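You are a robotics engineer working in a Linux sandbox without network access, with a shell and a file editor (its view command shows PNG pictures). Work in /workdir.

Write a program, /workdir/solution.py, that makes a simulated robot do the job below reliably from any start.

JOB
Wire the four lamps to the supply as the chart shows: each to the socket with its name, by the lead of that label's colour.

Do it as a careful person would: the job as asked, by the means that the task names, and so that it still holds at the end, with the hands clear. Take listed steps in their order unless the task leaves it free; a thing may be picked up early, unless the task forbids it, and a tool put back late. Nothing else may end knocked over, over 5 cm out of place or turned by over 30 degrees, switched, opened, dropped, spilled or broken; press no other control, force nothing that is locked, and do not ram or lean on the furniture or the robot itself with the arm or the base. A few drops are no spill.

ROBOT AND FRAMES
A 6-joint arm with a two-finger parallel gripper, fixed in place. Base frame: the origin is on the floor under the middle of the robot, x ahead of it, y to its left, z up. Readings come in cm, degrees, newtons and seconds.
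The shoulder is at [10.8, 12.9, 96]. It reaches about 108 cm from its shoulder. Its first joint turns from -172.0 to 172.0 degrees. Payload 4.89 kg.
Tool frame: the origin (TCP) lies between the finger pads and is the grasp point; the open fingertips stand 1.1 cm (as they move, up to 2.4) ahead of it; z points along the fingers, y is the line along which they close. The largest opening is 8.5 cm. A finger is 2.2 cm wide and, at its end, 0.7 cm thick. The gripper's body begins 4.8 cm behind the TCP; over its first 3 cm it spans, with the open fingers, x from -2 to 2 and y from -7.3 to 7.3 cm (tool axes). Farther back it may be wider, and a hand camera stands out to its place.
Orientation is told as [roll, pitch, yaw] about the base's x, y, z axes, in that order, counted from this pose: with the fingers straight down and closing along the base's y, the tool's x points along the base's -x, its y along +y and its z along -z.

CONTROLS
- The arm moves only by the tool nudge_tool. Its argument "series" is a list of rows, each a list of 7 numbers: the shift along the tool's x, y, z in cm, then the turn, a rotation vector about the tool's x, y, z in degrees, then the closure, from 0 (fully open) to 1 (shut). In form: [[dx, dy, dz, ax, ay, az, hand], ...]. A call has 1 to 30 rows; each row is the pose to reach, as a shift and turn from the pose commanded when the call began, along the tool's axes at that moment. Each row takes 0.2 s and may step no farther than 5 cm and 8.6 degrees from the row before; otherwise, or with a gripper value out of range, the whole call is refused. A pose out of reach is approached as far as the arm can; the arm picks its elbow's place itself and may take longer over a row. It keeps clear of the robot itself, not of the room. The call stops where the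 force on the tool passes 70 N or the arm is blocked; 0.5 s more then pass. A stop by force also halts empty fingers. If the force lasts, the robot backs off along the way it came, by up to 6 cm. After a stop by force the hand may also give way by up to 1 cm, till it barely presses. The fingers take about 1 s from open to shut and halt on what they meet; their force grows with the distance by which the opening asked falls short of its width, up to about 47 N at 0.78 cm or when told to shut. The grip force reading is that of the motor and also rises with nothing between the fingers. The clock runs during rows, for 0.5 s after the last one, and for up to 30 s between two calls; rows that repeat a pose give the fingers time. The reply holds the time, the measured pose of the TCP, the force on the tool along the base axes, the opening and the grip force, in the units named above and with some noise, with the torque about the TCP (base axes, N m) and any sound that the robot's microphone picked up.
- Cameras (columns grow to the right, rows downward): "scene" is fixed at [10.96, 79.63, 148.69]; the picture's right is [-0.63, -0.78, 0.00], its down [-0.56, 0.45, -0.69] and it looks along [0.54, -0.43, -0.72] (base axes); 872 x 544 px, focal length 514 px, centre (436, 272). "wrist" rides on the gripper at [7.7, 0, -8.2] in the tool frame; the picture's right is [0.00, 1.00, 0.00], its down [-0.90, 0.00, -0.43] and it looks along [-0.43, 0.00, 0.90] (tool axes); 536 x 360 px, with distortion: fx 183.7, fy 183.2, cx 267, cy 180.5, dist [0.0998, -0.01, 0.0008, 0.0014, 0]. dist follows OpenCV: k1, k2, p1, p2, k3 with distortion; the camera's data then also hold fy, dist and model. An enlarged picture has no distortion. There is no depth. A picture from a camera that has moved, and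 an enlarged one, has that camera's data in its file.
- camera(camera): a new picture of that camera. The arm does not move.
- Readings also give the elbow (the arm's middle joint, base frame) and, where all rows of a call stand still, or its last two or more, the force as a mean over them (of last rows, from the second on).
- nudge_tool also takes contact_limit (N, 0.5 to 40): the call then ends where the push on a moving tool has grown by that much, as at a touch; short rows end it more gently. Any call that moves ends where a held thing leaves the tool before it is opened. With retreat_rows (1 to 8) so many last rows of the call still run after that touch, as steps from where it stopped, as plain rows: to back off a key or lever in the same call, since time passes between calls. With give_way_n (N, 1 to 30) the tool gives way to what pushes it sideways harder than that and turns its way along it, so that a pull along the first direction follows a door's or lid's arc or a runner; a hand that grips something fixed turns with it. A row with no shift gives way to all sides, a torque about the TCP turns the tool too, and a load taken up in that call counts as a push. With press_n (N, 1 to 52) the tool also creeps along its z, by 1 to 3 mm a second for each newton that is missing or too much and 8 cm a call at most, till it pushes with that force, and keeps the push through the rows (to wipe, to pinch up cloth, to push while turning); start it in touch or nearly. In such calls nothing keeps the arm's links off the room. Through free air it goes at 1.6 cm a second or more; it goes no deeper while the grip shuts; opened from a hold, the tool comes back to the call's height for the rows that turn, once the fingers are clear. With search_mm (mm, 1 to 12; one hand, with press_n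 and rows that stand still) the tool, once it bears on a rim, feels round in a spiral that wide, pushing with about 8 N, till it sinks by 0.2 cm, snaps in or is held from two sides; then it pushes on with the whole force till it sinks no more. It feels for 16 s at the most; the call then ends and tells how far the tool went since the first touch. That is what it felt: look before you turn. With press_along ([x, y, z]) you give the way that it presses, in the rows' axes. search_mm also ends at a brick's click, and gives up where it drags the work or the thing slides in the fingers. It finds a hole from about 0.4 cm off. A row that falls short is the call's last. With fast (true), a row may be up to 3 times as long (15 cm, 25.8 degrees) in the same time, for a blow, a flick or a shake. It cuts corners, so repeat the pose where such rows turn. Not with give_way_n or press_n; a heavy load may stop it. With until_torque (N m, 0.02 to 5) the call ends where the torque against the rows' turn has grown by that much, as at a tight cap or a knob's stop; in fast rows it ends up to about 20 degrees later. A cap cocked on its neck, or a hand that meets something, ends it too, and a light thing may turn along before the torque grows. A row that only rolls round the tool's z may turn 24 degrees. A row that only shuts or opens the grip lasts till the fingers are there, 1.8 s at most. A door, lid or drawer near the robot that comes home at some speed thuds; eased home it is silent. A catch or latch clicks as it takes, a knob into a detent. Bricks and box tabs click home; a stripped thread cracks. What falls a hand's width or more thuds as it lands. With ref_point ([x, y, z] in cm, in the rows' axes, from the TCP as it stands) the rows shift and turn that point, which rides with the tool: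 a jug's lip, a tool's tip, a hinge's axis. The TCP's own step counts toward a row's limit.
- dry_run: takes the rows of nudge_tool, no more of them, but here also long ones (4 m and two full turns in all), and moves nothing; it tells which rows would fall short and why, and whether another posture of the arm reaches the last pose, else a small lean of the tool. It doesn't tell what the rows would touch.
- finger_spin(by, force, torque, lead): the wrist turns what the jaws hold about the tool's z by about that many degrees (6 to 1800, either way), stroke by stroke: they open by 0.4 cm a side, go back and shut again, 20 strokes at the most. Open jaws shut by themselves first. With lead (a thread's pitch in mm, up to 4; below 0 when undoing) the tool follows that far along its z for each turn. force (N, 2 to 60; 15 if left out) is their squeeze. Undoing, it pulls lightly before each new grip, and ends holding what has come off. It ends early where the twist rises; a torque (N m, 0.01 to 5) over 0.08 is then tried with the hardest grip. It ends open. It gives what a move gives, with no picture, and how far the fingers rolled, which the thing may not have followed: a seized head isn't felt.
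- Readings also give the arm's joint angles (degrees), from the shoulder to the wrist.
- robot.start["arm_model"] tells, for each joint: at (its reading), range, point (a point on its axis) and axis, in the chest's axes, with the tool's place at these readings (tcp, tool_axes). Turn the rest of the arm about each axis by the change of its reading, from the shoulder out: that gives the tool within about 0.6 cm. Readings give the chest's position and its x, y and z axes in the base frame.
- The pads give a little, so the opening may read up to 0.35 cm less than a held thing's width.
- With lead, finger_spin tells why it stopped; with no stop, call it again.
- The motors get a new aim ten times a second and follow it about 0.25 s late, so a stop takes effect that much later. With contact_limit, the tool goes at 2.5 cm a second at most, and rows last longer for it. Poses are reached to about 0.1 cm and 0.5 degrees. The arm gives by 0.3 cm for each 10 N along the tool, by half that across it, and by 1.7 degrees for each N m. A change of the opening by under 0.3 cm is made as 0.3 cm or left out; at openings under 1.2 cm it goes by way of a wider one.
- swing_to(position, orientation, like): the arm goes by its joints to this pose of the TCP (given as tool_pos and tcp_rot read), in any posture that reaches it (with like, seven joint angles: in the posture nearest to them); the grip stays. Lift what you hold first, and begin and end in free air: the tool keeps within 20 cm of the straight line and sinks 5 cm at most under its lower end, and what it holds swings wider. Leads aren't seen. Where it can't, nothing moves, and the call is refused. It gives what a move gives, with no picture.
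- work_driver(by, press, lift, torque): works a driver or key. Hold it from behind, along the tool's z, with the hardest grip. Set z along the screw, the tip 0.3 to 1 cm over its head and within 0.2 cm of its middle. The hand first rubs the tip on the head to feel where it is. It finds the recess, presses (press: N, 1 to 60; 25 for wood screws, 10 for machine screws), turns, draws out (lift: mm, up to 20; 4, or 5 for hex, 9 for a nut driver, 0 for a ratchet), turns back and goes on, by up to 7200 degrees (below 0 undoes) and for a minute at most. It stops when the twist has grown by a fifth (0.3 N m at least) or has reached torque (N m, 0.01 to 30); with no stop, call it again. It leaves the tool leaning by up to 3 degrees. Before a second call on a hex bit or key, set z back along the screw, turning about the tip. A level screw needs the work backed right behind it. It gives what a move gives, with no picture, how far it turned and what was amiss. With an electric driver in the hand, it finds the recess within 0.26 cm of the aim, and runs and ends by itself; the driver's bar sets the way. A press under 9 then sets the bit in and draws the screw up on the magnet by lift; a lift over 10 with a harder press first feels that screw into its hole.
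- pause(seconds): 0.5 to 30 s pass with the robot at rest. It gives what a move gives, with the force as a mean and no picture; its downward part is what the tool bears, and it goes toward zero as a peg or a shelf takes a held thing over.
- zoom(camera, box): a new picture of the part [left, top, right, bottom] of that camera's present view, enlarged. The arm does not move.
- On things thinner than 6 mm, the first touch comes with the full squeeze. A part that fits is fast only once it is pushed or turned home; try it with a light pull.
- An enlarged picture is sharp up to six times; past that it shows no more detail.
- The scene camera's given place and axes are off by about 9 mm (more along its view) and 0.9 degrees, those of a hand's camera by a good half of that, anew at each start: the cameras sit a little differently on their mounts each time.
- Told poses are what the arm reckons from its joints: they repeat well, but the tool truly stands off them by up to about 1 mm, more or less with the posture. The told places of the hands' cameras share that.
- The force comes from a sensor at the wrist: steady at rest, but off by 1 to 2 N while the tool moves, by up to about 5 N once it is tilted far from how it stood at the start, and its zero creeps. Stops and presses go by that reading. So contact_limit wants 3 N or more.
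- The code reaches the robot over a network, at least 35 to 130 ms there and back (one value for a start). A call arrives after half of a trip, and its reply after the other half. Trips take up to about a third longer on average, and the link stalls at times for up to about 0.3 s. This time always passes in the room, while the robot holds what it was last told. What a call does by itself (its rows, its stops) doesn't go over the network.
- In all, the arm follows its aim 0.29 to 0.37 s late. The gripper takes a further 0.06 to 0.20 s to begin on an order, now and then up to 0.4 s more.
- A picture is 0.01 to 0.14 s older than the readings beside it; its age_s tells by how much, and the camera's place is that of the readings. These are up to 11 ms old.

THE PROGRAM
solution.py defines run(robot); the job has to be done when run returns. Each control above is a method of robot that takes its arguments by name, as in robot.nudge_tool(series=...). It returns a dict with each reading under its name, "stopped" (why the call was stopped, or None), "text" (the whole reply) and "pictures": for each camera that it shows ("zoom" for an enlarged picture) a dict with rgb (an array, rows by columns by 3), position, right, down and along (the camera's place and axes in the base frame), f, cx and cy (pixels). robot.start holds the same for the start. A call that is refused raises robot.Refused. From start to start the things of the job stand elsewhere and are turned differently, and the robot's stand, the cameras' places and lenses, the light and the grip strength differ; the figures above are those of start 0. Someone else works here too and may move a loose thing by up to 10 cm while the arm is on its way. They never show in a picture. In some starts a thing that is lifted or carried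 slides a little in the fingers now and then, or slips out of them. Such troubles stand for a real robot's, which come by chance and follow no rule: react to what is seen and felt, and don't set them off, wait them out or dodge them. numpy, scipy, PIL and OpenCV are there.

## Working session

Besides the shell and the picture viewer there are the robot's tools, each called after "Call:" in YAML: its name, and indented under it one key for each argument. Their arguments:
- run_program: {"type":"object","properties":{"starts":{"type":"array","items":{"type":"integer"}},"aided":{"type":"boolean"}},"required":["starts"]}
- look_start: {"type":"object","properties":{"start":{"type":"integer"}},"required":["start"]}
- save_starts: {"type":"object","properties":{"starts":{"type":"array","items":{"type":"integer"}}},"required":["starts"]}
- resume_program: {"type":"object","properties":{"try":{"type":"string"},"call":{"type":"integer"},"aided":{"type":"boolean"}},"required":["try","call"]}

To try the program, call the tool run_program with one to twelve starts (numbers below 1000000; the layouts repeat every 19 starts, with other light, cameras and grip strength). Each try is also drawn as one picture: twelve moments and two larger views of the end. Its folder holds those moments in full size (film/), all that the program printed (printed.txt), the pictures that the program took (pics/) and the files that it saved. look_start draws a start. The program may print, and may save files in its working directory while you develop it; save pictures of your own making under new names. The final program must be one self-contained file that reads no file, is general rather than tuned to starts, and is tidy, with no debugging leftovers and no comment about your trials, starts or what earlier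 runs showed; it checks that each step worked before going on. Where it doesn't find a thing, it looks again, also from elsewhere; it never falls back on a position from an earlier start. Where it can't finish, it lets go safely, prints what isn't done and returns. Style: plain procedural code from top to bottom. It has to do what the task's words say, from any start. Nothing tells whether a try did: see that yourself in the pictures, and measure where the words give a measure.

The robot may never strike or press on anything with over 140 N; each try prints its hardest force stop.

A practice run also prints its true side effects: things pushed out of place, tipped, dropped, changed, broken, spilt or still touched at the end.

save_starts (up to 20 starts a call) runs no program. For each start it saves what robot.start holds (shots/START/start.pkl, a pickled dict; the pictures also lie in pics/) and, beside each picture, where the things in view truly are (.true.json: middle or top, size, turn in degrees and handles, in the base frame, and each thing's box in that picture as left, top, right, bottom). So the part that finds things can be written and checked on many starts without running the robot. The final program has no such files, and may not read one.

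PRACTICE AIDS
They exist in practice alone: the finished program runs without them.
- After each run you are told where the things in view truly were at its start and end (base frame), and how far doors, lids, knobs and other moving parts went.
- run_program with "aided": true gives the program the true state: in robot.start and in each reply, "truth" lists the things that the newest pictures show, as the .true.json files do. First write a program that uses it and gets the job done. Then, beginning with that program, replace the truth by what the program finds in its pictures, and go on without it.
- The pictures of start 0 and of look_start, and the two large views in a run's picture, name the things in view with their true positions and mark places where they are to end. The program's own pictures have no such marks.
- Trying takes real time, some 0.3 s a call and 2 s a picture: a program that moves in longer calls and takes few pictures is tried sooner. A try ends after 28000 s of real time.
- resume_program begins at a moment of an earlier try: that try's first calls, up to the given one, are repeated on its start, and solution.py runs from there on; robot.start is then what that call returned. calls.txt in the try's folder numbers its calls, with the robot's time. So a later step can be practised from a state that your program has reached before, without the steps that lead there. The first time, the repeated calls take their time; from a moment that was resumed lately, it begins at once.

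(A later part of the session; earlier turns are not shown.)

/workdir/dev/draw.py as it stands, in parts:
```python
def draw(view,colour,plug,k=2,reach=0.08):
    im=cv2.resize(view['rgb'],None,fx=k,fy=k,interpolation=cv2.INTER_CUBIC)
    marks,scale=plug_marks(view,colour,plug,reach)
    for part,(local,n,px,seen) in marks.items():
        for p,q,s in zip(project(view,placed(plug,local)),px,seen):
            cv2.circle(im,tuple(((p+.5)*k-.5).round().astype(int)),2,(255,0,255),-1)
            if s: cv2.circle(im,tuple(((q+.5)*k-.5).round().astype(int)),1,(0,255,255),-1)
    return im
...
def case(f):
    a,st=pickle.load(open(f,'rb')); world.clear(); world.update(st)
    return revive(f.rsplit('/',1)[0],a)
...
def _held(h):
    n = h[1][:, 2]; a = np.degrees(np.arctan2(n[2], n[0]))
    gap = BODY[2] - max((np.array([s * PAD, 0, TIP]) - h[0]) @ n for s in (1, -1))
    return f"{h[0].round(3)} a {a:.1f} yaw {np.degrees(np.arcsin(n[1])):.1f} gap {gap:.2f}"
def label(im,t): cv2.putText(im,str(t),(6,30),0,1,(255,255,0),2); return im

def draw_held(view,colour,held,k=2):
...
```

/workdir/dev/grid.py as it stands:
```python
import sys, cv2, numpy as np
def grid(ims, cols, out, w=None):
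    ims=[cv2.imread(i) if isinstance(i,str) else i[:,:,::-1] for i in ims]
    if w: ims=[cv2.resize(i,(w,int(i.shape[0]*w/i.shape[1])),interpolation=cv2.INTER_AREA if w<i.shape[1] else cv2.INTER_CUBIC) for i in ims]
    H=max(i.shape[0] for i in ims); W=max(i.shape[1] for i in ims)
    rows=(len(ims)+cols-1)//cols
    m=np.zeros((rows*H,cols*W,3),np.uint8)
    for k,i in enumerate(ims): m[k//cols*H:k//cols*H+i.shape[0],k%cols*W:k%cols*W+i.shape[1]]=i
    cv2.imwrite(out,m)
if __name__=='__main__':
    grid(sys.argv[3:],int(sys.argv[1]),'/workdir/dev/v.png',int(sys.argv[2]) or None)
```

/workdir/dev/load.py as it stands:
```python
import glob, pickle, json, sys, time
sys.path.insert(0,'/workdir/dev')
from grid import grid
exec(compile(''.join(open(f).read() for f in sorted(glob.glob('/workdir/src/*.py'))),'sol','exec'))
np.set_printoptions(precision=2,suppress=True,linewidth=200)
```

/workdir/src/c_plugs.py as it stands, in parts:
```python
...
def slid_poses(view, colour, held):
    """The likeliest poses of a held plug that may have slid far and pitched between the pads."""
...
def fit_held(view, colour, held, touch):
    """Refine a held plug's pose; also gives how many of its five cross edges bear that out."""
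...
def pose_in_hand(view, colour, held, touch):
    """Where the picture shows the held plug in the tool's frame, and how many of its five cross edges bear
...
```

```bash
cd /workdir; grep -v "  step \|  fit \|socket_shift" runs/015_start3/printed.txt | cut -c1-200
```

```text
[  11   15.2] calibrate -> 0.32 [-0.13  0.14  0.37 -0.05 -0.07 -0.22] [(array([64.47, 43.42, 77.41]), np.float64(-45.05)), (array([55.33, 34.28, 78.29]), np.float64(-45.02))] (2.0s)
[  11   15.2] connect ======= lamp red
[  14   20.2] survey -> [[-21.5, -4.1], [-26.2, -5.0], [-14.0, 29.3]] 
[  20   27.0] plug_in -> [-21.44  -4.2    0.7 ] head 10 down -0 roll 1 | err [-0.05  0.01  0.09] tilt 90 
[  20   27.0] choose_grasp -> fit True cost 0.0 w 1.8 open 3.4 held [-0.55  0.    2.23] a 60.0 yaw 0.0 gap 0.30 
[  25   35.3] take -> True width 1.79 
[  27   36.6] pose_in_hand -> [-0.55  0.07  2.21] a 60.5 yaw 0.5 gap 0.30 borne 5.0 touch False est tilt 89.3 | err [-0.14  0.09  0.09] tilt 90 
[  28   54.7] bring_over -> True at [ 4.05 11.04  9.61] 
[  31   56.4] pose_in_hand -> [-0.56  0.06  2.21] a 59.3 yaw 0.3 gap 0.27 borne 4.7 touch False est tilt 1.1 | err [-0.09 -0.01  0.09] tilt 1 
[  32   58.4] line_up -> err [ 0.02  0.02 -0.02] 0.3 
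[  39   66.2]   ! nudge_tool None snap F [-3.9, -1.0, 19.1] w 1.79 at [ 4.03 10.75  6.23]
[  40   68.7] press -> True -0.01 
[  44   81.5] come_clear -> at [ 3.98  9.16 29.95] 
[  44   81.5] connect -> ======= lamp red True (2.6s)
[  44   81.5] connect ======= lamp green
[  47   83.5] survey -> [[22.7, -2.0], [27.3, -0.6]] 
[  53   90.2] plug_in -> [22.69 -1.9   0.68] head 17 down -1 roll 1 | err [-0.12  0.1   0.07] tilt 90 (1.5s)
[  53   90.2] choose_grasp -> fit True cost 0.5 w 1.8 open 3.4 held [-0.46 -0.    2.32] a 54.0 yaw -0.0 gap 0.30 
[  58  100.5] take -> True width 1.79 
[  60  101.8] pose_in_hand -> [-0.46  0.06  2.38] a 55.2 yaw -0.2 gap 0.37 borne 4.9 touch False est tilt 89.3 | err [-0.16  0.12  0.08] tilt 90 
[  61  119.4] bring_over -> True at [-3.94 10.75  9.76] 
[  64  121.1] pose_in_hand -> [-0.5   0.06  2.42] a 53.1 yaw -0.7 gap 0.33 borne 4.9 touch False est tilt 2.0 | err [-0.11  0.15  0.06] tilt 1 
[  66  125.2] line_up -> err [0.01 0.01 0.02] 0.2 
[  73  133.0]   ! nudge_tool None snap F [-1.7, -0.3, 21.4] w 1.79 at [-3.96 10.5   6.24]
[  74  135.5] press -> True -0.01 
[  78  148.4] come_clear -> at [-3.97  8.78 29.97] 
[  78  148.4] connect -> ======= lamp green True (3.4s)
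[  78  148.4] connect ======= supply red
[  81  150.6] survey -> [[-22.4, -3.1]] 
[  87  157.4] plug_in -> [-22.21  -3.06   0.84] head -39 down 6 roll 0 | err [-0.05  0.08  0.13] tilt 84 (1.2s)
[  87  157.4] choose_grasp -> fit True cost 0.5 w 1.8 open 3.4 held [-0.3  -0.    2.21] a 54.0 yaw -0.0 gap 0.30 
[  92  167.0] take -> True width 1.79 
[  94  168.3] pose_in_hand -> [-0.33  0.06  2.18] a 55.5 yaw -0.3 gap 0.29 borne 4.9 touch False est tilt 83.4 | err [-0.1   0.08  0.13] tilt 84 
[  95  181.1] bring_over -> True at [-9.   -1.47 10.65] 
[  98  182.8] pose_in_hand -> [-0.38  0.06  2.26] a 51.6 yaw -0.5 gap 0.25 borne 4.1 touch False est tilt 4.1 | err [-0.13  0.07 -0.02] tilt 2 (1.5s)
[  99  186.1] line_up -> err [ 0.   -0.03  0.02] 0.2 
[ 107  195.3]   ! nudge_tool None snap F [-1.2, 0.9, 32.0] w 1.79 at [-8.92 -1.87  6.91]
[ 108  197.8] press -> True -0.07 
[ 112  213.3] come_clear -> at [ -8.87 -10.76  30.05] 
[ 112  213.3] connect -> ======= supply red True (4.6s)
[ 112  213.3] connect ======= supply green
[ 115  215.4] survey -> [[24.6, -0.0]] 
[ 121  222.2] plug_in -> [24.59  0.09  0.76] head 46 down 2 roll 1 | err [-0.05  0.1   0.15] tilt 88 (1.5s)
[ 121  222.2] choose_grasp -> fit True cost 0.5 w 1.8 open 3.4 held [-0.42  0.    2.29] a 54.0 yaw 0.0 gap 0.30 
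[ 126  232.8] take -> True width 1.79 
[ 128  234.1] pose_in_hand -> [-0.48  0.07  2.36] a 54.9 yaw 0.5 gap 0.33 borne 4.9 touch False est tilt 87.1 | err [-0.13  0.04  0.08] tilt 88 
[ 129  248.2] bring_over -> True at [ 9.11 -1.74 10.73] 
[ 132  249.9] pose_in_hand -> [-0.51  0.07  2.38] a 54.0 yaw 0.6 gap 0.32 borne 4.7 touch False est tilt 1.2 | err [-0.13  0.05  0.09] tilt 2 
[ 135  256.2] line_up -> err [0.01 0.   0.03] 0.3 
[ 142  264.0]   ! nudge_tool None snap F [-0.1, -0.6, 22.5] w 1.79 at [ 9.01 -1.92  7.04]
[ 143  266.5] press -> True -0.04 
[ 147  282.2] come_clear -> at [  8.91 -10.76  30.02] 
[ 147  282.2] connect -> ======= supply green True (3.7s)
[ 147  282.2] connect ======= supply yellow
[ 150  284.4] survey -> [[35.7, 6.9], [40.0, 4.8]] 
[ 156  290.8] plug_in -> [35.5   6.88  0.71] head -26 down -0 roll 1 | err [-0.17  0.1   0.1 ] tilt 90 (1.4s)
[ 156  290.8] choose_grasp -> fit False cost 0.0 w 1.8 open 3.4 held [0.15 0.   2.03] a 10.0 yaw -0.0 gap 0.30 
[ 161  299.1] take -> True width 1.79 
[ 162  300.4] resting_place -> [16.5  -7.    0.71] head -45 down 0 roll 0 (1.4s)
[ 173  327.2] plug_in -> [16.52 -7.01  0.71] head -38 down -0 roll 4 | err [-0.07  0.08  0.1 ] tilt 90 (1.5s)
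[ 173  327.2] choose_grasp -> fit True cost 0.2 w 1.8 open 3.4 held [-0.62 -0.    2.27] a 60.0 yaw -0.0 gap 0.30 
[ 178  336.9] take -> True width 1.84 
[ 180  338.2] pose_in_hand -> [-0.62  0.05  2.26] a 60.8 yaw -0.5 gap 0.31 borne 4.8 touch False est tilt 89.3 | err [-0.06  0.11  0.08] tilt 90 
[ 181  355.0] bring_over -> True at [-2.98 -1.67 10.67] 
[ 184  356.7] pose_in_hand -> [-0.65  0.07  2.26] a 60.1 yaw -0.3 gap 0.28 borne 4.8 touch False est tilt 0.9 | err [-0.14  0.09  0.01] tilt 1 
[ 188  365.2] line_up -> err [-0.    0.02 -0.  ] 0.5 
[ 194  371.7]   ! nudge_tool None snap F [-2.0, -0.8, 13.4] w 1.79 at [-2.98 -1.85  7.13]
[ 195  374.2] press -> True 0.02 
[ 199  389.2] come_clear -> at [ -3.04 -10.32  30.03] 
[ 199  389.2] connect -> ======= supply yellow True (7.7s)
[ 199  389.2] connect ======= lamp yellow
[ 202  391.2] survey -> [[34.7, 1.3]] 
[ 208  397.7] plug_in -> [34.68  1.41  0.71] head 104 down -0 roll 0 | err [-0.14  0.15  0.1 ] tilt 90 (1.7s)
[ 208  397.7] choose_grasp -> fit True cost 1.0 w 1.8 open 3.4 held [-0.34 -0.    2.38] a 48.0 yaw -0.0 gap 0.30 
[ 213  409.7] take -> True width 1.79 
[ 215  411.1] pose_in_hand -> [-0.35  0.05  2.39] a 49.1 yaw -0.2 gap 0.32 borne 4.9 touch False est tilt 89.3 | err [-0.06  0.    0.04] tilt 90 
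[ 217  446.7] bring_over -> True at [-11.92  10.77   9.85] 
[ 220  448.4] pose_in_hand -> [-0.35  0.06  2.43] a 42.0 yaw -0.5 gap 0.22 borne 3.9 touch False est tilt 7.3 | err [-0.11  0.11 -0.01] tilt 1 (1.8s)
[ 221  453.5] resting_place -> [-30.    1.    0.7] head -120 down 0 roll 0 (1.5s)
[ 232  481.0] plug_in -> [-28.03   1.82   0.94] head -61 down 3 roll 90 | err [-0.06  0.01  0.03] tilt 87 (1.7s)
[ 232  481.0] choose_grasp -> fit True cost 0.9 w 1.4 open 3.0 held [-0.31  0.    2.09] a 60.0 yaw -0.0 gap 0.30 
[ 237  492.2] take -> True width 1.4 
[ 239  493.5] pose_in_hand -> [-0.46  0.06  2.02] a 57.8 yaw -0.0 gap 0.12 borne 4.8 touch False est tilt 89.7 | err [-0.04  0.08  0.08] tilt 90 
[ 241  514.9] bring_over -> True at [-13.49  12.47   9.6 ] 
[ 244  516.7] pose_in_hand -> [-0.43  0.06  1.97] a 57.0 yaw 0.1 gap 0.08 borne 4.5 touch False est tilt 0.8 | err [-0.1   0.07  0.15] tilt 1 (1.7s)
[ 248  526.6] line_up -> err [-0.01 -0.01 -0.04] 0.5 
[ 252  531.6] press -> False 1.03 
[ 256  534.1] pose_in_hand -> [-0.43  0.04  1.97] a 56.7 yaw -0.2 gap 0.08 borne 4.3 touch True est tilt 0.2 | err [-0.12  0.1   0.14] tilt 0 (1.8s)
[ 259  542.0] line_up -> err [-0.02 -0.01 -0.02] 0.1 
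[ 263  546.9] press -> False 0.94 
[ 267  549.4] pose_in_hand -> [-0.53  0.03  2.06] a 57.6 yaw -0.4 gap 0.11 borne 3.8 touch True est tilt 0.8 | err [-0.01  0.1   0.05] tilt 0 (1.8s)
[ 271  559.4] line_up -> err [0.04 0.1  0.02] 0.3 
[ 275  564.4] press -> False 1.02 
[ 279  566.9] pose_in_hand -> [-0.45  0.04  1.98] a 56.7 yaw -0.3 gap 0.08 borne 4.5 touch True est tilt 1.0 | err [-0.15  0.07  0.06] tilt 1 (1.8s)
[ 283  576.9] line_up -> err [ 0.01 -0.    0.02] 0.4 
[ 287  581.8] press -> False 1.01 
[ 291  584.3] pose_in_hand -> [-0.48  0.06  2.04] a 55.7 yaw 0.1 gap 0.08 borne 4.2 touch True est tilt 1.5 | err [-0.04  0.07 -0.01] tilt 0 (1.9s)
[ 292  588.0] line_up -> err [ 0.02 -0.01 -0.  ] 0.2 
[ 296  593.0] press -> False 0.98 
[ 300  595.4] pose_in_hand -> [-0.42  0.06  1.94] a 56.7 yaw 0.1 gap 0.06 borne 4.2 touch True est tilt 1.0 | err [-0.15  0.14  0.1 ] tilt 1 (1.8s)
[ 301  599.0] line_up -> err [-0.03 -0.01  0.03] 0.1 
[ 305  604.0] press -> False 1.01 
[ 309  606.4] pose_in_hand -> [-0.52  0.05  2.03] a 58.1 yaw -0.0 gap 0.11 borne 4.1 touch True est tilt 1.4 | err [0.02 0.14 0.03] tilt 0 (1.9s)
[ 310  610.1] line_up -> err [ 0.    0.03 -0.01] 0.4 
[ 317  617.9]   ! nudge_tool None snap F [-2.3, -0.4, 12.8] w 1.4 at [-13.46  12.4    6.1 ]
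[ 318  620.4] press -> True 0.01 
[ 322  640.9] come_clear -> at [-18.94  -7.16  30.1 ] 
[ 322  640.9] connect -> ======= lamp yellow True (25.1s)
[ 322  640.9] connect ======= supply blue
[ 325  644.5] survey -> [[-28.7, 7.1], [-33.4, 6.0]] 
[ 331  651.5] plug_in -> [-28.68   6.88   0.68] head 13 down -0 roll 2 | err [-0.07  0.06  0.07] tilt 90 (1.7s)
[ 331  651.5] choose_grasp -> fit False cost 0.0 w 1.8 open 3.4 held [0.15 0.   2.07] a 10.0 yaw -0.0 gap 0.30 
[ 336  660.5] take -> True width 1.79 
[ 337  661.8] resting_place -> [-31.5  -5.    0.7] head 0 down -0 roll 0 (2.3s)
[ 348  683.9] plug_in -> [-31.61  -4.87   0.69] head -4 down 0 roll 0 | err [-0.04  0.04  0.08] tilt 90 (1.5s)
[ 348  683.9] choose_grasp -> fit True cost 0.0 w 1.8 open 3.4 held [-0.53  0.    2.22] a 60.0 yaw -0.0 gap 0.30 
[ 353  693.6] take -> True width 1.79 
[ 355  694.9] pose_in_hand -> [-0.54  0.07  2.22] a 60.5 yaw 0.6 gap 0.31 borne 4.2 touch False est tilt 89.4 | err [-0.09  0.08  0.08] tilt 90 (1.8s)
[ 356  717.0] bring_over -> True at [ 3.03 -1.57 10.68] 
[ 359  718.7] pose_in_hand -> [-0.6   0.09  2.27] a 58.9 yaw 1.1 gap 0.29 borne 4.7 touch False est tilt 2.0 | err [-0.12  0.15  0.01] tilt 2 
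[ 363  727.2] line_up -> err [ 0.   -0.02 -0.02] 0.3 
[ 367  732.1] press -> False 0.88 
[ 371  734.6] pose_in_hand -> [-0.47  0.09  2.09] a 60.7 yaw 1.1 gap 0.24 borne 3.5 touch True est tilt 1.8 | err [-0.16 -0.1   0.16] tilt 1 (1.8s)
[ 373  740.5] line_up -> err [ 0.02 -0.02 -0.01] 0.3 
[ 377  745.5] press -> False 0.97 
[ 381  747.9] pose_in_hand -> [-0.47  0.06  2.1 ] a 60.5 yaw 0.5 gap 0.24 borne 3.3 touch True est tilt 1.0 | err [-0.13 -0.05  0.08] tilt 2 (1.7s)
[ 383  753.6] line_up -> err [-0.   -0.01  0.01] 0.1 
[ 387  758.5] press -> False 1.04 
[ 391  761.0] pose_in_hand -> [-0.57  0.07  2.23] a 59.2 yaw 0.4 gap 0.28 borne 4.6 touch True est tilt 1.3 | err [-0.03  0.1   0.09] tilt 1 (1.8s)
[ 394  768.9] line_up -> err [-0.01 -0.   -0.05] 0.1 
[ 398  773.8] press -> False 0.97 
[ 402  776.3] pose_in_hand -> [-0.6   0.08  2.27] a 58.7 yaw 0.3 gap 0.28 borne 4.5 touch True est tilt 0.5 | err [-0.12  0.17  0.08] tilt 0 (1.7s)
[ 406  786.2] line_up -> err [-0.02  0.03  0.05] 0.1 
[ 410  791.1] press -> False 0.93 
[ 414  793.6] pose_in_hand -> [-0.6   0.08  2.27] a 58.7 yaw 0.3 gap 0.27 borne 4.5 touch True est tilt 0.2 | err [-0.09  0.11 -0.  ] tilt 0 (1.8s)
[ 418  803.6] line_up -> err [ 0.01 -0.02  0.03] 0.1 
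[ 422  808.6] press -> False 0.94 
[ 426  811.0] pose_in_hand -> [-0.55  0.07  2.2 ] a 59.4 yaw 0.1 gap 0.26 borne 4.4 touch True est tilt 0.6 | err [-0.09  0.1   0.11] tilt 0 (1.9s)
[ 428  816.9] line_up -> err [-0.01  0.    0.01] 0.3 
[ 432  821.8] press -> False 0.91 
[ 436  824.3] pose_in_hand -> [-0.47  0.07  2.08] a 60.5 yaw 0.2 gap 0.22 borne 3.4 touch True est tilt 1.1 | err [-0.04 -0.07  0.09] tilt 1 (1.9s)
[ 439  832.3] line_up -> err [-0.01 -0.03 -0.04] 0.2 
[ 446  840.1]   ! nudge_tool None snap F [-1.4, -2.4, 18.6] w 1.79 at [ 2.98 -1.66  7.1 ]
[ 447  842.5] press -> True 0.04 
[ 451  857.3] come_clear -> at [  2.94 -10.02  30.  ] 
[ 451  857.3] connect -> ======= supply blue True (25.2s)
[ 451  857.3] connect ======= lamp blue
[ 454  859.3] survey -> [[-29.3, 0.3]] 
[ 460  866.5] plug_in -> [-29.26   0.32   0.67] head -69 down -0 roll 2 | err [-0.09  0.    0.06] tilt 89 (1.6s)
[ 460  866.5] choose_grasp -> fit True cost 0.3 w 1.8 open 3.4 held [-0.58  0.    2.25] a 60.0 yaw -0.0 gap 0.30 
[ 465  877.9] take -> True width 1.79 
[ 467  879.3] pose_in_hand -> [-0.55  0.06  2.12] a 60.7 yaw 0.1 gap 0.23 borne 5.0 touch False est tilt 89.4 | err [-0.03  0.12  0.12] tilt 90 
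[ 469  913.0] bring_over -> True at [12.08 10.87  9.59] 
[ 472  914.8] pose_in_hand -> [-0.56  0.07  2.14] a 60.1 yaw 0.2 gap 0.22 borne 4.5 touch False est tilt 0.9 | err [-0.12  0.13 -0.02] tilt 1 (1.6s)
[ 475  922.4] line_up -> err [ 0.01 -0.03  0.05] 0.2 
[ 482  930.2]   ! nudge_tool None snap F [-2.9, -0.3, 19.1] w 1.79 at [12.02 10.83  6.19]
[ 483  932.7] press -> True -0.03 
[ 487  953.0] come_clear -> at [ 15.91 -10.02  30.1 ] 
[ 487  953.0] connect -> ======= lamp blue True (5.5s)
[ 496  954.8] inspect -> open [] (2.2s)
```

View /workdir/runs/015_start3/film.png

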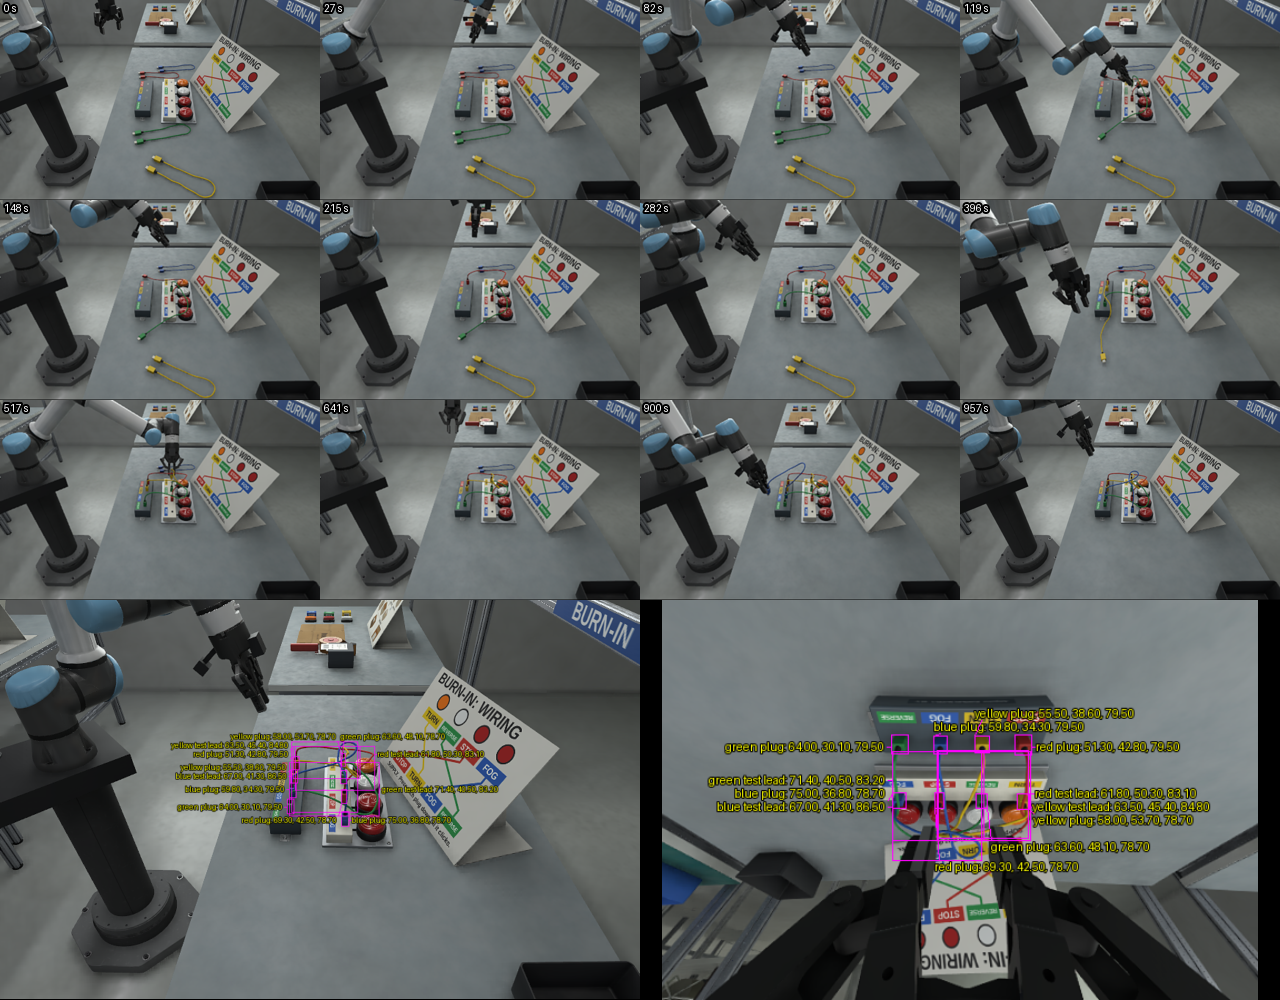

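```bash
cd /workdir && awk '/^\[ 35[6-9]|^\[ 3[6-9][0-9]|^\[ 4[0-4][0-9]/' runs/015_start3/printed.txt | cut -c1-190
```

```text
[ 356  717.0] bring_over -> True at [ 3.03 -1.57 10.68] 
[ 358  718.7] socket_shift -> [-0.01  0.02  0.01] 
[ 359  718.7] pose_in_hand -> [-0.6   0.09  2.27] a 58.9 yaw 1.1 gap 0.29 borne 4.7 touch False est tilt 2.0 | err [-0.12  0.15  0.01] tilt 2 
[ 363  727.2] line_up -> err [ 0.   -0.02 -0.02] 0.3 
[ 364  728.3]       step [0. 0. 0.] at [ 3.08 -1.69  8.49] F [ 0.06 -1.55  1.52] 1.79
[ 365  729.7]       step [ 0.    0.   -0.59] at [ 3.06 -1.64  8.02] F [-0.91  0.61  5.22] 1.79
[ 366  731.0]       step [-0.01  0.03 -0.3 ] at [ 3.04 -1.64  8.01] F [-1.82 -1.73 10.71] 1.79
[ 367  732.1]       step [-0.01  0.01  0.38] at [ 3.05 -1.62  8.01] F [-0.21  0.07  3.1 ] 1.79
[ 367  732.1] press -> False 0.88 
[ 368  733.1]       step [0.   0.   0.72] at [ 3.02 -1.62  8.63] F [-0.42 -0.57  2.1 ] 1.79
[ 370  734.6] socket_shift -> [-0.   -0.02 -0.01] 
[ 371  734.6] pose_in_hand -> [-0.47  0.09  2.09] a 60.7 yaw 1.1 gap 0.24 borne 3.5 touch True est tilt 1.8 | err [-0.16 -0.1   0.16] tilt 1 (1.8s)
[ 373  740.5] line_up -> err [ 0.02 -0.02 -0.01] 0.3 
[ 374  741.7]       step [0. 0. 0.] at [ 3.06 -1.48  8.42] F [-0.37 -1.1   1.92] 1.79
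[ 375  743.0]       step [ 0.    0.   -0.59] at [ 3.04 -1.49  8.08] F [-1.68 -1.99  7.32] 1.79
[ 376  744.3]       step [-0.02 -0.01 -0.3 ] at [ 3.   -1.51  8.04] F [-2.18 -2.26 12.39] 1.79
[ 377  745.5]       step [-0.01 -0.01  0.48] at [ 3.   -1.48  8.05] F [-0.35  0.21  3.1 ] 1.79
[ 377  745.5] press -> False 0.97 
[ 378  746.4]       step [0.   0.   0.63] at [ 3.   -1.5   8.63] F [-0.42 -0.57  1.9 ] 1.79
[ 380  747.9] socket_shift -> [ 0.02  0.01 -0.01] 
[ 381  747.9] pose_in_hand -> [-0.47  0.06  2.1 ] a 60.5 yaw 0.5 gap 0.24 borne 3.3 touch True est tilt 1.0 | err [-0.13 -0.05  0.08] tilt 2 (1.7s)
[ 383  753.6] line_up -> err [-0.   -0.01  0.01] 0.1 
[ 384  754.8]       step [0. 0. 0.] at [ 3.06 -1.35  8.45] F [ 0.03 -0.38  2.56] 1.79
[ 385  756.1]       step [ 0.    0.   -0.61] at [ 3.08 -1.35  8.12] F [-0.41 -1.19  7.88] 1.79
[ 386  757.4]       step [-0.01 -0.01 -0.3 ] at [ 3.09 -1.37  8.11] F [-1.02 -2.46 14.64] 1.79
[ 387  758.5]       step [ 0.01 -0.    0.54] at [ 3.08 -1.35  8.13] F [-0.49  0.07  2.9 ] 1.79
[ 387  758.5] press -> False 1.04 
[ 388  759.5]       step [0.   0.   0.56] at [ 3.06 -1.34  8.59] F [ 0.07 -0.92  1.9 ] 1.79
[ 390  761.0] socket_shift -> [-0.    0.01  0.01] 
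[ 391  761.0] pose_in_hand -> [-0.57  0.07  2.23] a 59.2 yaw 0.4 gap 0.28 borne 4.6 touch True est tilt 1.3 | err [-0.03  0.1   0.09] tilt 1 (1.8s)
[ 394  768.9] line_up -> err [-0.01 -0.   -0.05] 0.1 
[ 395  770.0]       step [0. 0. 0.] at [ 3.04 -1.73  8.44] F [ 0.55 -0.99  2.28] 1.79
[ 396  771.3]       step [ 0.    0.   -0.56] at [ 3.05 -1.74  8.1 ] F [ 0.04 -0.67  5.14] 1.79
[ 397  772.6]       step [-0.01  0.   -0.3 ] at [ 3.05 -1.75  8.09] F [-0.72 -1.98 12.54] 1.79
[ 398  773.8]       step [ 0.   -0.01  0.48] at [ 3.05 -1.74  8.1 ] F [ 0.07 -0.35  2.5 ] 1.79
[ 398  773.8] press -> False 0.97 
[ 399  774.7]       step [0.   0.   0.63] at [ 3.04 -1.76  8.7 ] F [-0.35 -0.35  2.  ] 1.79
[ 401  776.3] socket_shift -> [-0.02  0.03  0.  ] 
[ 402  776.3] pose_in_hand -> [-0.6   0.08  2.27] a 58.7 yaw 0.3 gap 0.28 borne 4.5 touch True est tilt 0.5 | err [-0.12  0.17  0.08] tilt 0 (1.7s)
[ 406  786.2] line_up -> err [-0.02  0.03  0.05] 0.1 
[ 407  787.3]       step [0. 0. 0.] at [ 3.02 -1.44  8.53] F [ 0.94 -0.87  2.51] 1.79
[ 408  788.7]       step [ 0.    0.   -0.66] at [ 3.04 -1.44  8.05] F [ 0.35 -1.05  6.24] 1.79
[ 409  790.0]       step [-0.01 -0.   -0.3 ] at [ 3.04 -1.47  8.04] F [-0.42 -2.93 13.14] 1.79
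[ 410  791.1]       step [ 0.01 -0.01  0.44] at [ 3.04 -1.44  8.05] F [ 0.07 -0.21  5.5 ] 1.79
[ 410  791.1] press -> False 0.93 
[ 411  792.0]       step [0.   0.   0.67] at [ 3.03 -1.46  8.64] F [ 0.21 -1.06  2.2 ] 1.79
[ 413  793.6] socket_shift -> [-0.01 -0.   -0.02] 
[ 414  793.6] pose_in_hand -> [-0.6   0.08  2.27] a 58.7 yaw 0.3 gap 0.27 borne 4.5 touch True est tilt 0.2 | err [-0.09  0.11 -0.  ] tilt 0 (1.8s)
[ 418  803.6] line_up -> err [ 0.01 -0.02  0.03] 0.1 
[ 419  804.8]       step [0. 0. 0.] at [ 3.07 -1.93  8.48] F [ 0.01 -1.09  2.59] 1.79
[ 420  806.1]       step [ 0.    0.   -0.63] at [ 3.07 -1.93  8.04] F [ 0.18 -1.09  5.81] 1.79
[ 421  807.4]       step [ 0.   0.  -0.3] at [ 3.07 -1.95  8.03] F [-0.3  -2.34 12.74] 1.79
[ 422  808.6]       step [-0.   -0.01  0.45] at [ 3.07 -1.93  8.04] F [0.21 0.21 5.3 ] 1.79
[ 422  808.6] press -> False 0.94 
[ 423  809.5]       step [0.   0.   0.66] at [ 3.09 -1.93  8.63] F [ 0.21 -0.49  1.8 ] 1.79
[ 425  811.0] socket_shift -> [-0.03  0.01  0.01] 
[ 426  811.0] pose_in_hand -> [-0.55  0.07  2.2 ] a 59.4 yaw 0.1 gap 0.26 borne 4.4 touch True est tilt 0.6 | err [-0.09  0.1   0.11] tilt 0 (1.9s)
[ 428  816.9] line_up -> err [-0.01  0.    0.01] 0.3 
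[ 429  818.0]       step [0. 0. 0.] at [ 3.09 -1.54  8.48] F [ 0.25 -1.03  1.84] 1.79
[ 430  819.4]       step [ 0.    0.   -0.62] at [ 3.1  -1.56  8.04] F [-0.99 -1.6   6.05] 1.79
[ 431  820.7]       step [-0.01 -0.01 -0.3 ] at [ 3.07 -1.57  8.01] F [-2.66 -2.47 12.69] 1.79
[ 432  821.8]       step [-0.   -0.01  0.42] at [ 3.07 -1.56  8.02] F [-1.2  -0.07  5.3 ] 1.79
[ 432  821.8] press -> False 0.91 
[ 433  822.8]       step [0.   0.   0.69] at [ 3.05 -1.57  8.58] F [ 0.   -0.14  2.  ] 1.79
[ 435  824.3] socket_shift -> [-0.01  0.   -0.01] 
[ 436  824.3] pose_in_hand -> [-0.47  0.07  2.08] a 60.5 yaw 0.2 gap 0.22 borne 3.4 touch True est tilt 1.1 | err [-0.04 -0.07  0.09] tilt 1 (1.9s)
[ 439  832.3] line_up -> err [-0.01 -0.03 -0.04] 0.2 
[ 440  833.4]       step [0. 0. 0.] at [ 2.99 -1.52  8.39] F [-0.04 -1.24  3.1 ] 1.79
[ 441  834.7]       step [ 0.    0.   -0.57] at [ 3.02 -1.5   8.04] F [ 0.38 -0.42  5.08] 1.79
[ 442  836.1]       step [ 0.01  0.01 -0.3 ] at [ 3.05 -1.5   7.83] F [-0.32 -2.09  9.13] 1.79
[ 443  837.4]       step [-0.   -0.01 -0.3 ] at [ 3.03 -1.5   7.7 ] F [-0.25 -2.01 12.49] 1.79
[ 444  838.7]       step [-0.   -0.01 -0.3 ] at [ 3.02 -1.5   7.63] F [-1.6  -2.66 16.06] 1.79
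[ 445  840.1]       step [-0.02 -0.02 -0.3 ] at [ 3.   -1.54  7.28] F [ 0.34 -2.63 18.  ] 1.79
[ 446  840.1]   ! nudge_tool None snap F [-1.4, -2.4, 18.6] w 1.79 at [ 2.98 -1.66  7.1 ]
[ 446  841.4]       step [ 0.   -0.02 -0.3 ] at [ 3.   -1.53  7.1 ] F [ 0.84 -2.69 18.2 ] 1.79
[ 447  842.5]       step [0.01 0.01 0.75] at [ 3.01 -1.51  7.12] F [2.55 0.71 3.2 ] 1.79
[ 447  842.5] press -> True 0.04 
```

```bash
cd /workdir && cat > /tmp/t.py <<'E'
exec(open('/workdir/dev/load.py').read()); exec(open('dev/draw.py').read())
ims=[]
for n in (220,244,256,309,359,371,391,436,184):
    a=case(f'runs/015_start3/d{n:04d}_pose_in_hand.pkl')
    h,b=pose_in_hand(*a); im,o=draw_held(a[0],a[1],h); print(n,_held(h),b,o)
    ims.append(label(im,f'{n} {b:.1f}'))
grid(ims,3,'dev/v.png',640)
E
python3 /tmp/t.py
```

```text
220 [-0.35  0.06  2.43] a 42.0 yaw -0.5 gap 0.22 3.8748051197574216 {'tip': -0.004, 'front': 0.011, 'rear': None, 'root': 0.004, 'end': -0.002, ('nose', np.float64(1.0)): -0.022, ('sleeve', np.float64(1.0)): -0.008, ('nose', np.float64(-1.0)): -0.018, ('sleeve', np.float64(-1.0)): -0.002}
244 [-0.43  0.06  1.97] a 57.0 yaw 0.1 gap 0.08 4.476374096177022 {'tip': -0.028, 'front': -0.003, 'rear': 0.001, 'root': 0.001, 'end': -0.028, ('nose', np.float64(1.0)): 0.009, ('sleeve', np.float64(1.0)): -0.015, ('nose', np.float64(-1.0)): 0.001, ('sleeve', np.float64(-1.0)): -0.02}
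256 [-0.43  0.04  1.97] a 56.7 yaw -0.2 gap 0.08 4.333514949957192 {'tip': -0.028, 'front': -0.003, 'rear': -0.0, 'root': 0.0, 'end': -0.033, ('nose', np.float64(1.0)): -0.009, ('sleeve', np.float64(1.0)): -0.007, ('nose', np.float64(-1.0)): 0.008, ('sleeve', np.float64(-1.0)): -0.025}
309 [-0.52  0.05  2.03] a 58.1 yaw -0.0 gap 0.11 4.123582598382249 {'tip': -0.005, 'front': 0.021, 'rear': -0.016, 'root': 0.019, 'end': -0.004, ('nose', np.float64(1.0)): -0.001, ('sleeve', np.float64(1.0)): -0.008, ('nose', np.float64(-1.0)): 0.006, ('sleeve', np.float64(-1.0)): -0.019}
359 [-0.6   0.09  2.27] a 58.9 yaw 1.1 gap 0.29 4.732941564442324 {'tip': -0.006, 'front': 0.018, 'rear': -0.004, 'root': 0.005, 'end': -0.0, ('nose', np.float64(1.0)): -0.017, ('sleeve', np.float64(1.0)): -0.007, ('nose', np.float64(-1.0)): 0.019, ('sleeve', np.float64(-1.0)): -0.021}
371 [-0.47  0.09  2.09] a 60.7 yaw 1.1 gap 0.24 3.488560259320881 {'tip': -0.0, 'front': 0.001, 'rear': -0.049, 'root': 0.002, 'end': -0.033, ('nose', np.float64(1.0)): -0.023, ('sleeve', np.float64(1.0)): -0.023, ('nose', np.float64(-1.0)): -0.021, ('sleeve', np.float64(-1.0)): -0.034}
391 [-0.57  0.07  2.23] a 59.2 yaw 0.4 gap 0.28 4.581151043879218 {'tip': -0.006, 'front': 0.016, 'rear': -0.013, 'root': 0.006, 'end': -0.008, ('nose', np.float64(1.0)): 0.013, ('sleeve', np.float64(1.0)): -0.021, ('nose', np.float64(-1.0)): 0.005, ('sleeve', np.float64(-1.0)): -0.012}
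436 [-0.47  0.07  2.08] a 60.5 yaw 0.2 gap 0.22 3.415266134372891 {'tip': -0.002, 'front': 0.003, 'rear': -0.048, 'root': 0.004, 'end': -0.031, ('nose', np.float64(1.0)): -0.007, ('sleeve', np.float64(1.0)): -0.017, ('nose', np.float64(-1.0)): 0.004, ('sleeve', np.float64(-1.0)): -0.039}
184 [-0.65  0.07  2.26] a 60.1 yaw -0.3 gap 0.28 4.801068320881143 {'tip': -0.004, 'front': 0.013, 'rear': -0.0, 'root': 0.008, 'end': -0.003, ('nose', np.float64(1.0)): 0.003, ('sleeve', np.float64(1.0)): -0.021, ('nose', np.float64(-1.0)): -0.007, ('sleeve', np.float64(-1.0)): -0.009}
```

View /workdir/dev/v.png

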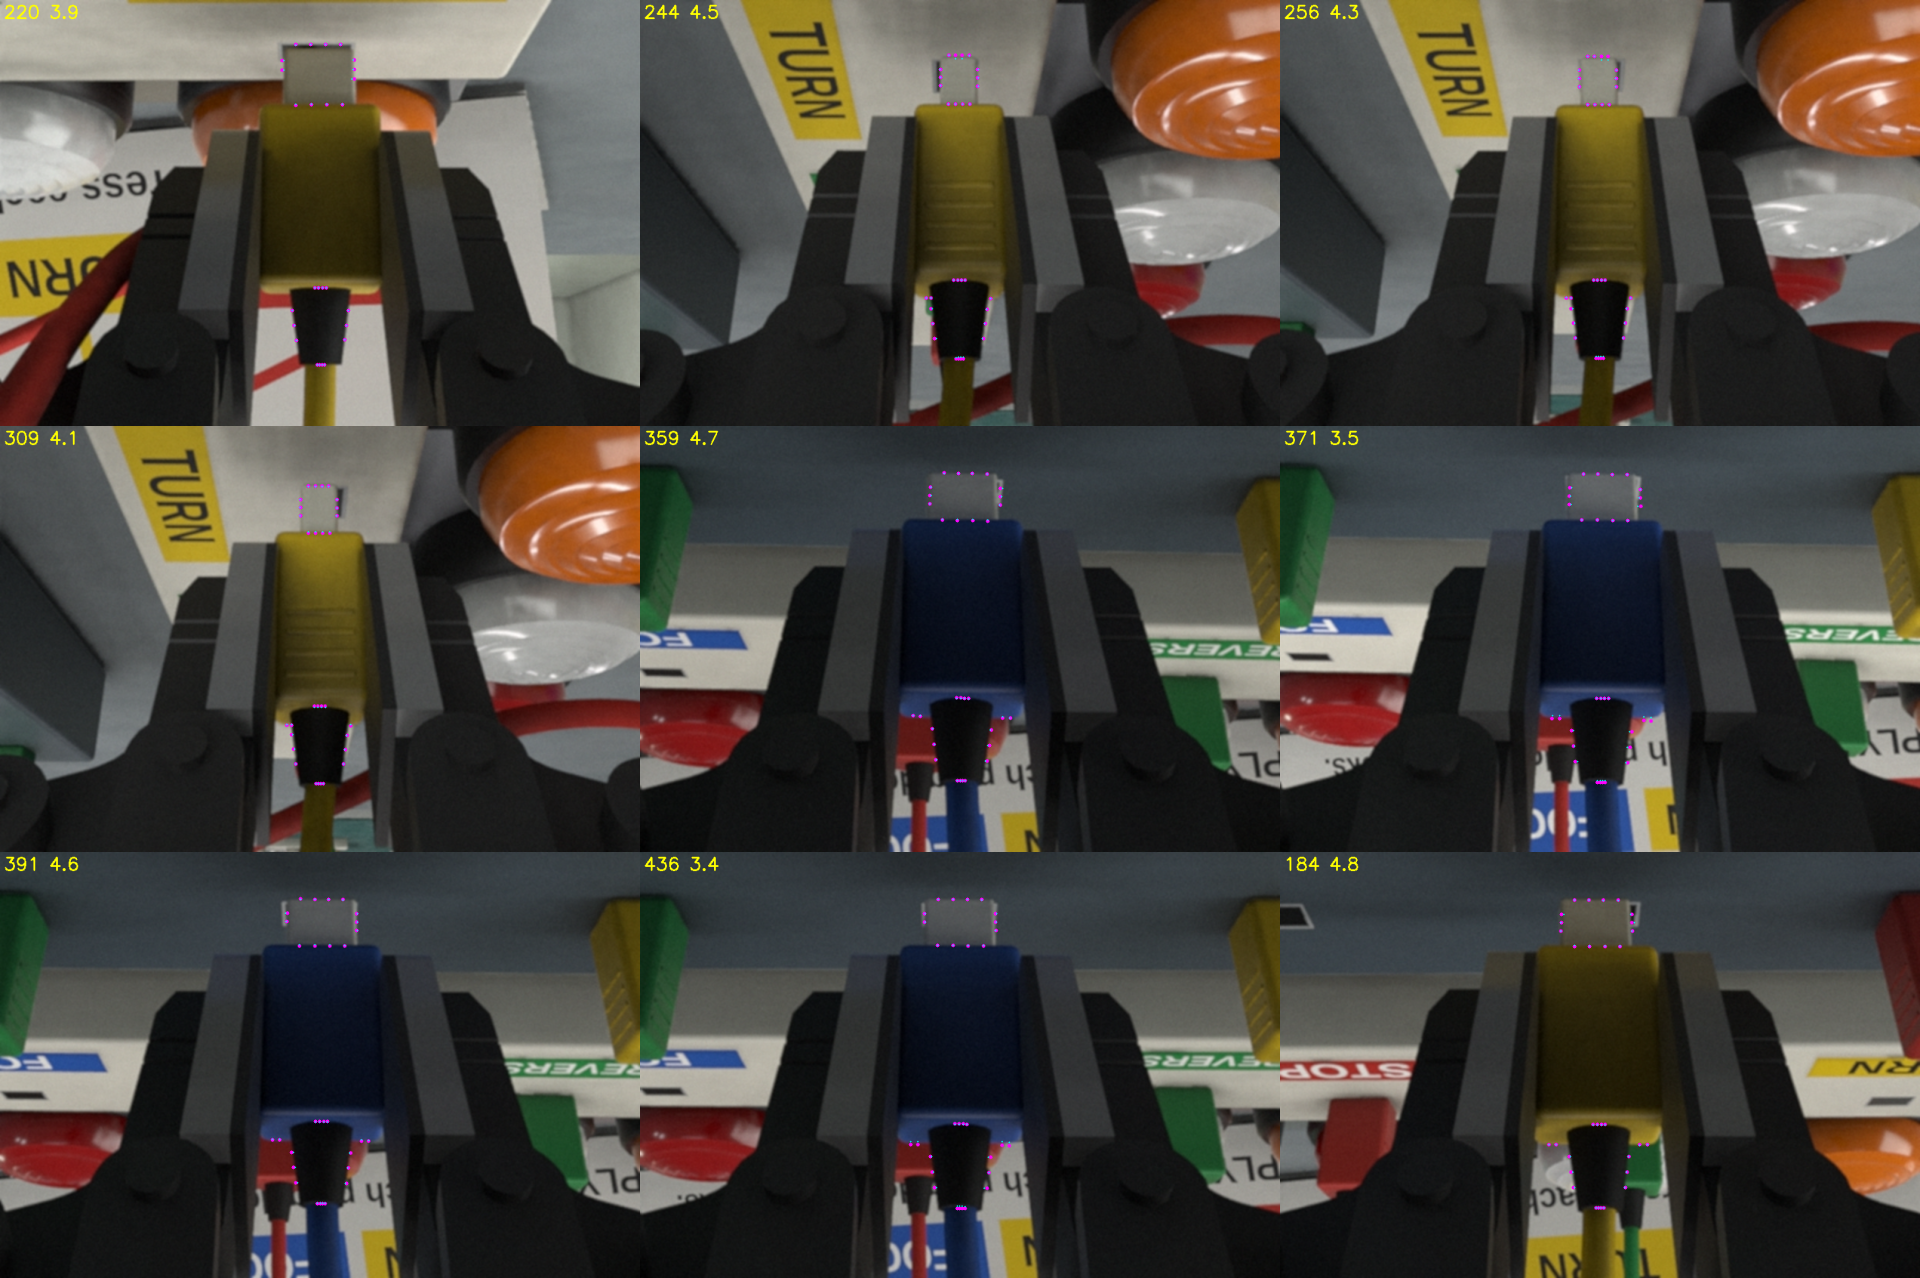

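```bash
cd /workdir && cat > /tmp/t.py <<'E'
exec(open('/workdir/dev/load.py').read()); exec(open('dev/draw.py').read())
ims=[]
for n in (215,220,98):
    v,c,h0,t=case(f'runs/015_start3/d{n:04d}_pose_in_hand.pkl')
    print(n,'prior',_held(h0))
    for g in [h0]+slid_poses(v,c,h0):
        h,b=fit_held(v,c,g,None); im,o=draw_held(v,c,h,4)
        print('  from',_held(g),'->',_held(h),round(b,2),{k:x for k,x in o.items() if isinstance(k,str)})
        if g is h0: ims.append(label(im[:,600:1550],f'{n} {b:.1f}'))
grid(ims,3,'dev/v.png',620)
E
python3 /tmp/t.py
```

```text
215 prior [-0.34 -0.    2.38] a 48.0 yaw -0.0 gap 0.30
  from [-0.34 -0.    2.38] a 48.0 yaw -0.0 gap 0.30 -> [-0.35  0.05  2.39] a 49.1 yaw -0.2 gap 0.32 4.86 {'tip': -0.001, 'front': 0.004, 'rear': 0.002, 'root': 0.01, 'end': -0.007}
  from [-0.32 -0.    2.39] a 48.0 yaw -0.0 gap 0.32 -> [-0.35  0.05  2.39] a 49.1 yaw -0.2 gap 0.32 4.86 {'tip': -0.001, 'front': 0.004, 'rear': 0.002, 'root': 0.01, 'end': -0.007}
  from [-0.35 -0.    2.37] a 40.0 yaw -0.0 gap 0.15 -> [-0.33  0.05  2.41] a 42.7 yaw -0.3 gap 0.23 2.96 {'tip': None, 'front': -0.001, 'rear': -0.036, 'root': -0.021, 'end': 0.001}
  from [-0.02 -0.    1.99] a 54.0 yaw -0.0 gap 0.29 -> [-0.27  0.04  2.25] a 50.8 yaw -0.1 gap 0.30 3.34 {'tip': 0.001, 'front': -0.007, 'rear': -0.039, 'root': 0.001, 'end': -0.043}
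220 prior [-0.35  0.05  2.39] a 49.1 yaw -0.2 gap 0.32
  from [-0.35  0.05  2.39] a 49.1 yaw -0.2 gap 0.32 -> [-0.33  0.06  2.36] a 47.5 yaw -0.2 gap 0.28 3.72 {'tip': 0.048, 'front': -0.0, 'rear': 0.008, 'root': 0.003, 'end': -0.02}
  from [-0.31  0.05  2.3 ] a 47.1 yaw -0.2 gap 0.24 -> [-0.32  0.06  2.35] a 47.5 yaw -0.1 gap 0.28 3.66 {'tip': 0.046, 'front': -0.002, 'rear': 0.006, 'root': 0.001, 'end': -0.023}
  from [-0.37  0.05  2.38] a 39.1 yaw -0.2 gap 0.12 -> [-0.35  0.06  2.43] a 42.0 yaw -0.5 gap 0.22 3.87 {'tip': -0.004, 'front': 0.011, 'rear': None, 'root': 0.004, 'end': -0.002}
  from [-0.01  0.05  2.03] a 39.1 yaw -0.2 gap 0.19 -> [-0.13  0.05  2.04] a 45.3 yaw -0.2 gap 0.15 2.09 {'tip': -0.004, 'front': 0.002, 'rear': -0.051, 'root': None, 'end': None}
98 prior [-0.33  0.06  2.18] a 55.5 yaw -0.3 gap 0.29
  from [-0.33  0.06  2.18] a 55.5 yaw -0.3 gap 0.29 -> [-0.38  0.06  2.26] a 51.6 yaw -0.5 gap 0.25 4.08 {'tip': 0.003, 'front': -0.003, 'rear': 0.046, 'root': 0.001, 'end': -0.004}
  from [-0.31  0.06  2.19] a 51.5 yaw -0.3 gap 0.24 -> [-0.38  0.06  2.27] a 51.4 yaw -0.5 gap 0.25 4.06 {'tip': 0.002, 'front': -0.002, 'rear': 0.049, 'root': 0.0, 'end': -0.002}
  from [-0.01  0.06  1.8 ] a 55.5 yaw -0.3 gap 0.15 -> [-0.09  0.05  1.86] a 56.6 yaw -0.1 gap 0.17 2.42 {'tip': 0.001, 'front': -0.048, 'rear': -0.015, 'root': -0.001, 'end': -0.072}
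  from [-0.34  0.06  2.17] a 43.5 yaw -0.3 gap 0.07 -> [-0.39  0.08  2.28] a 51.0 yaw -0.2 gap 0.24 4.02 {'tip': -0.001, 'front': -0.0, 'rear': 0.058, 'root': -0.002, 'end': -0.001}
```

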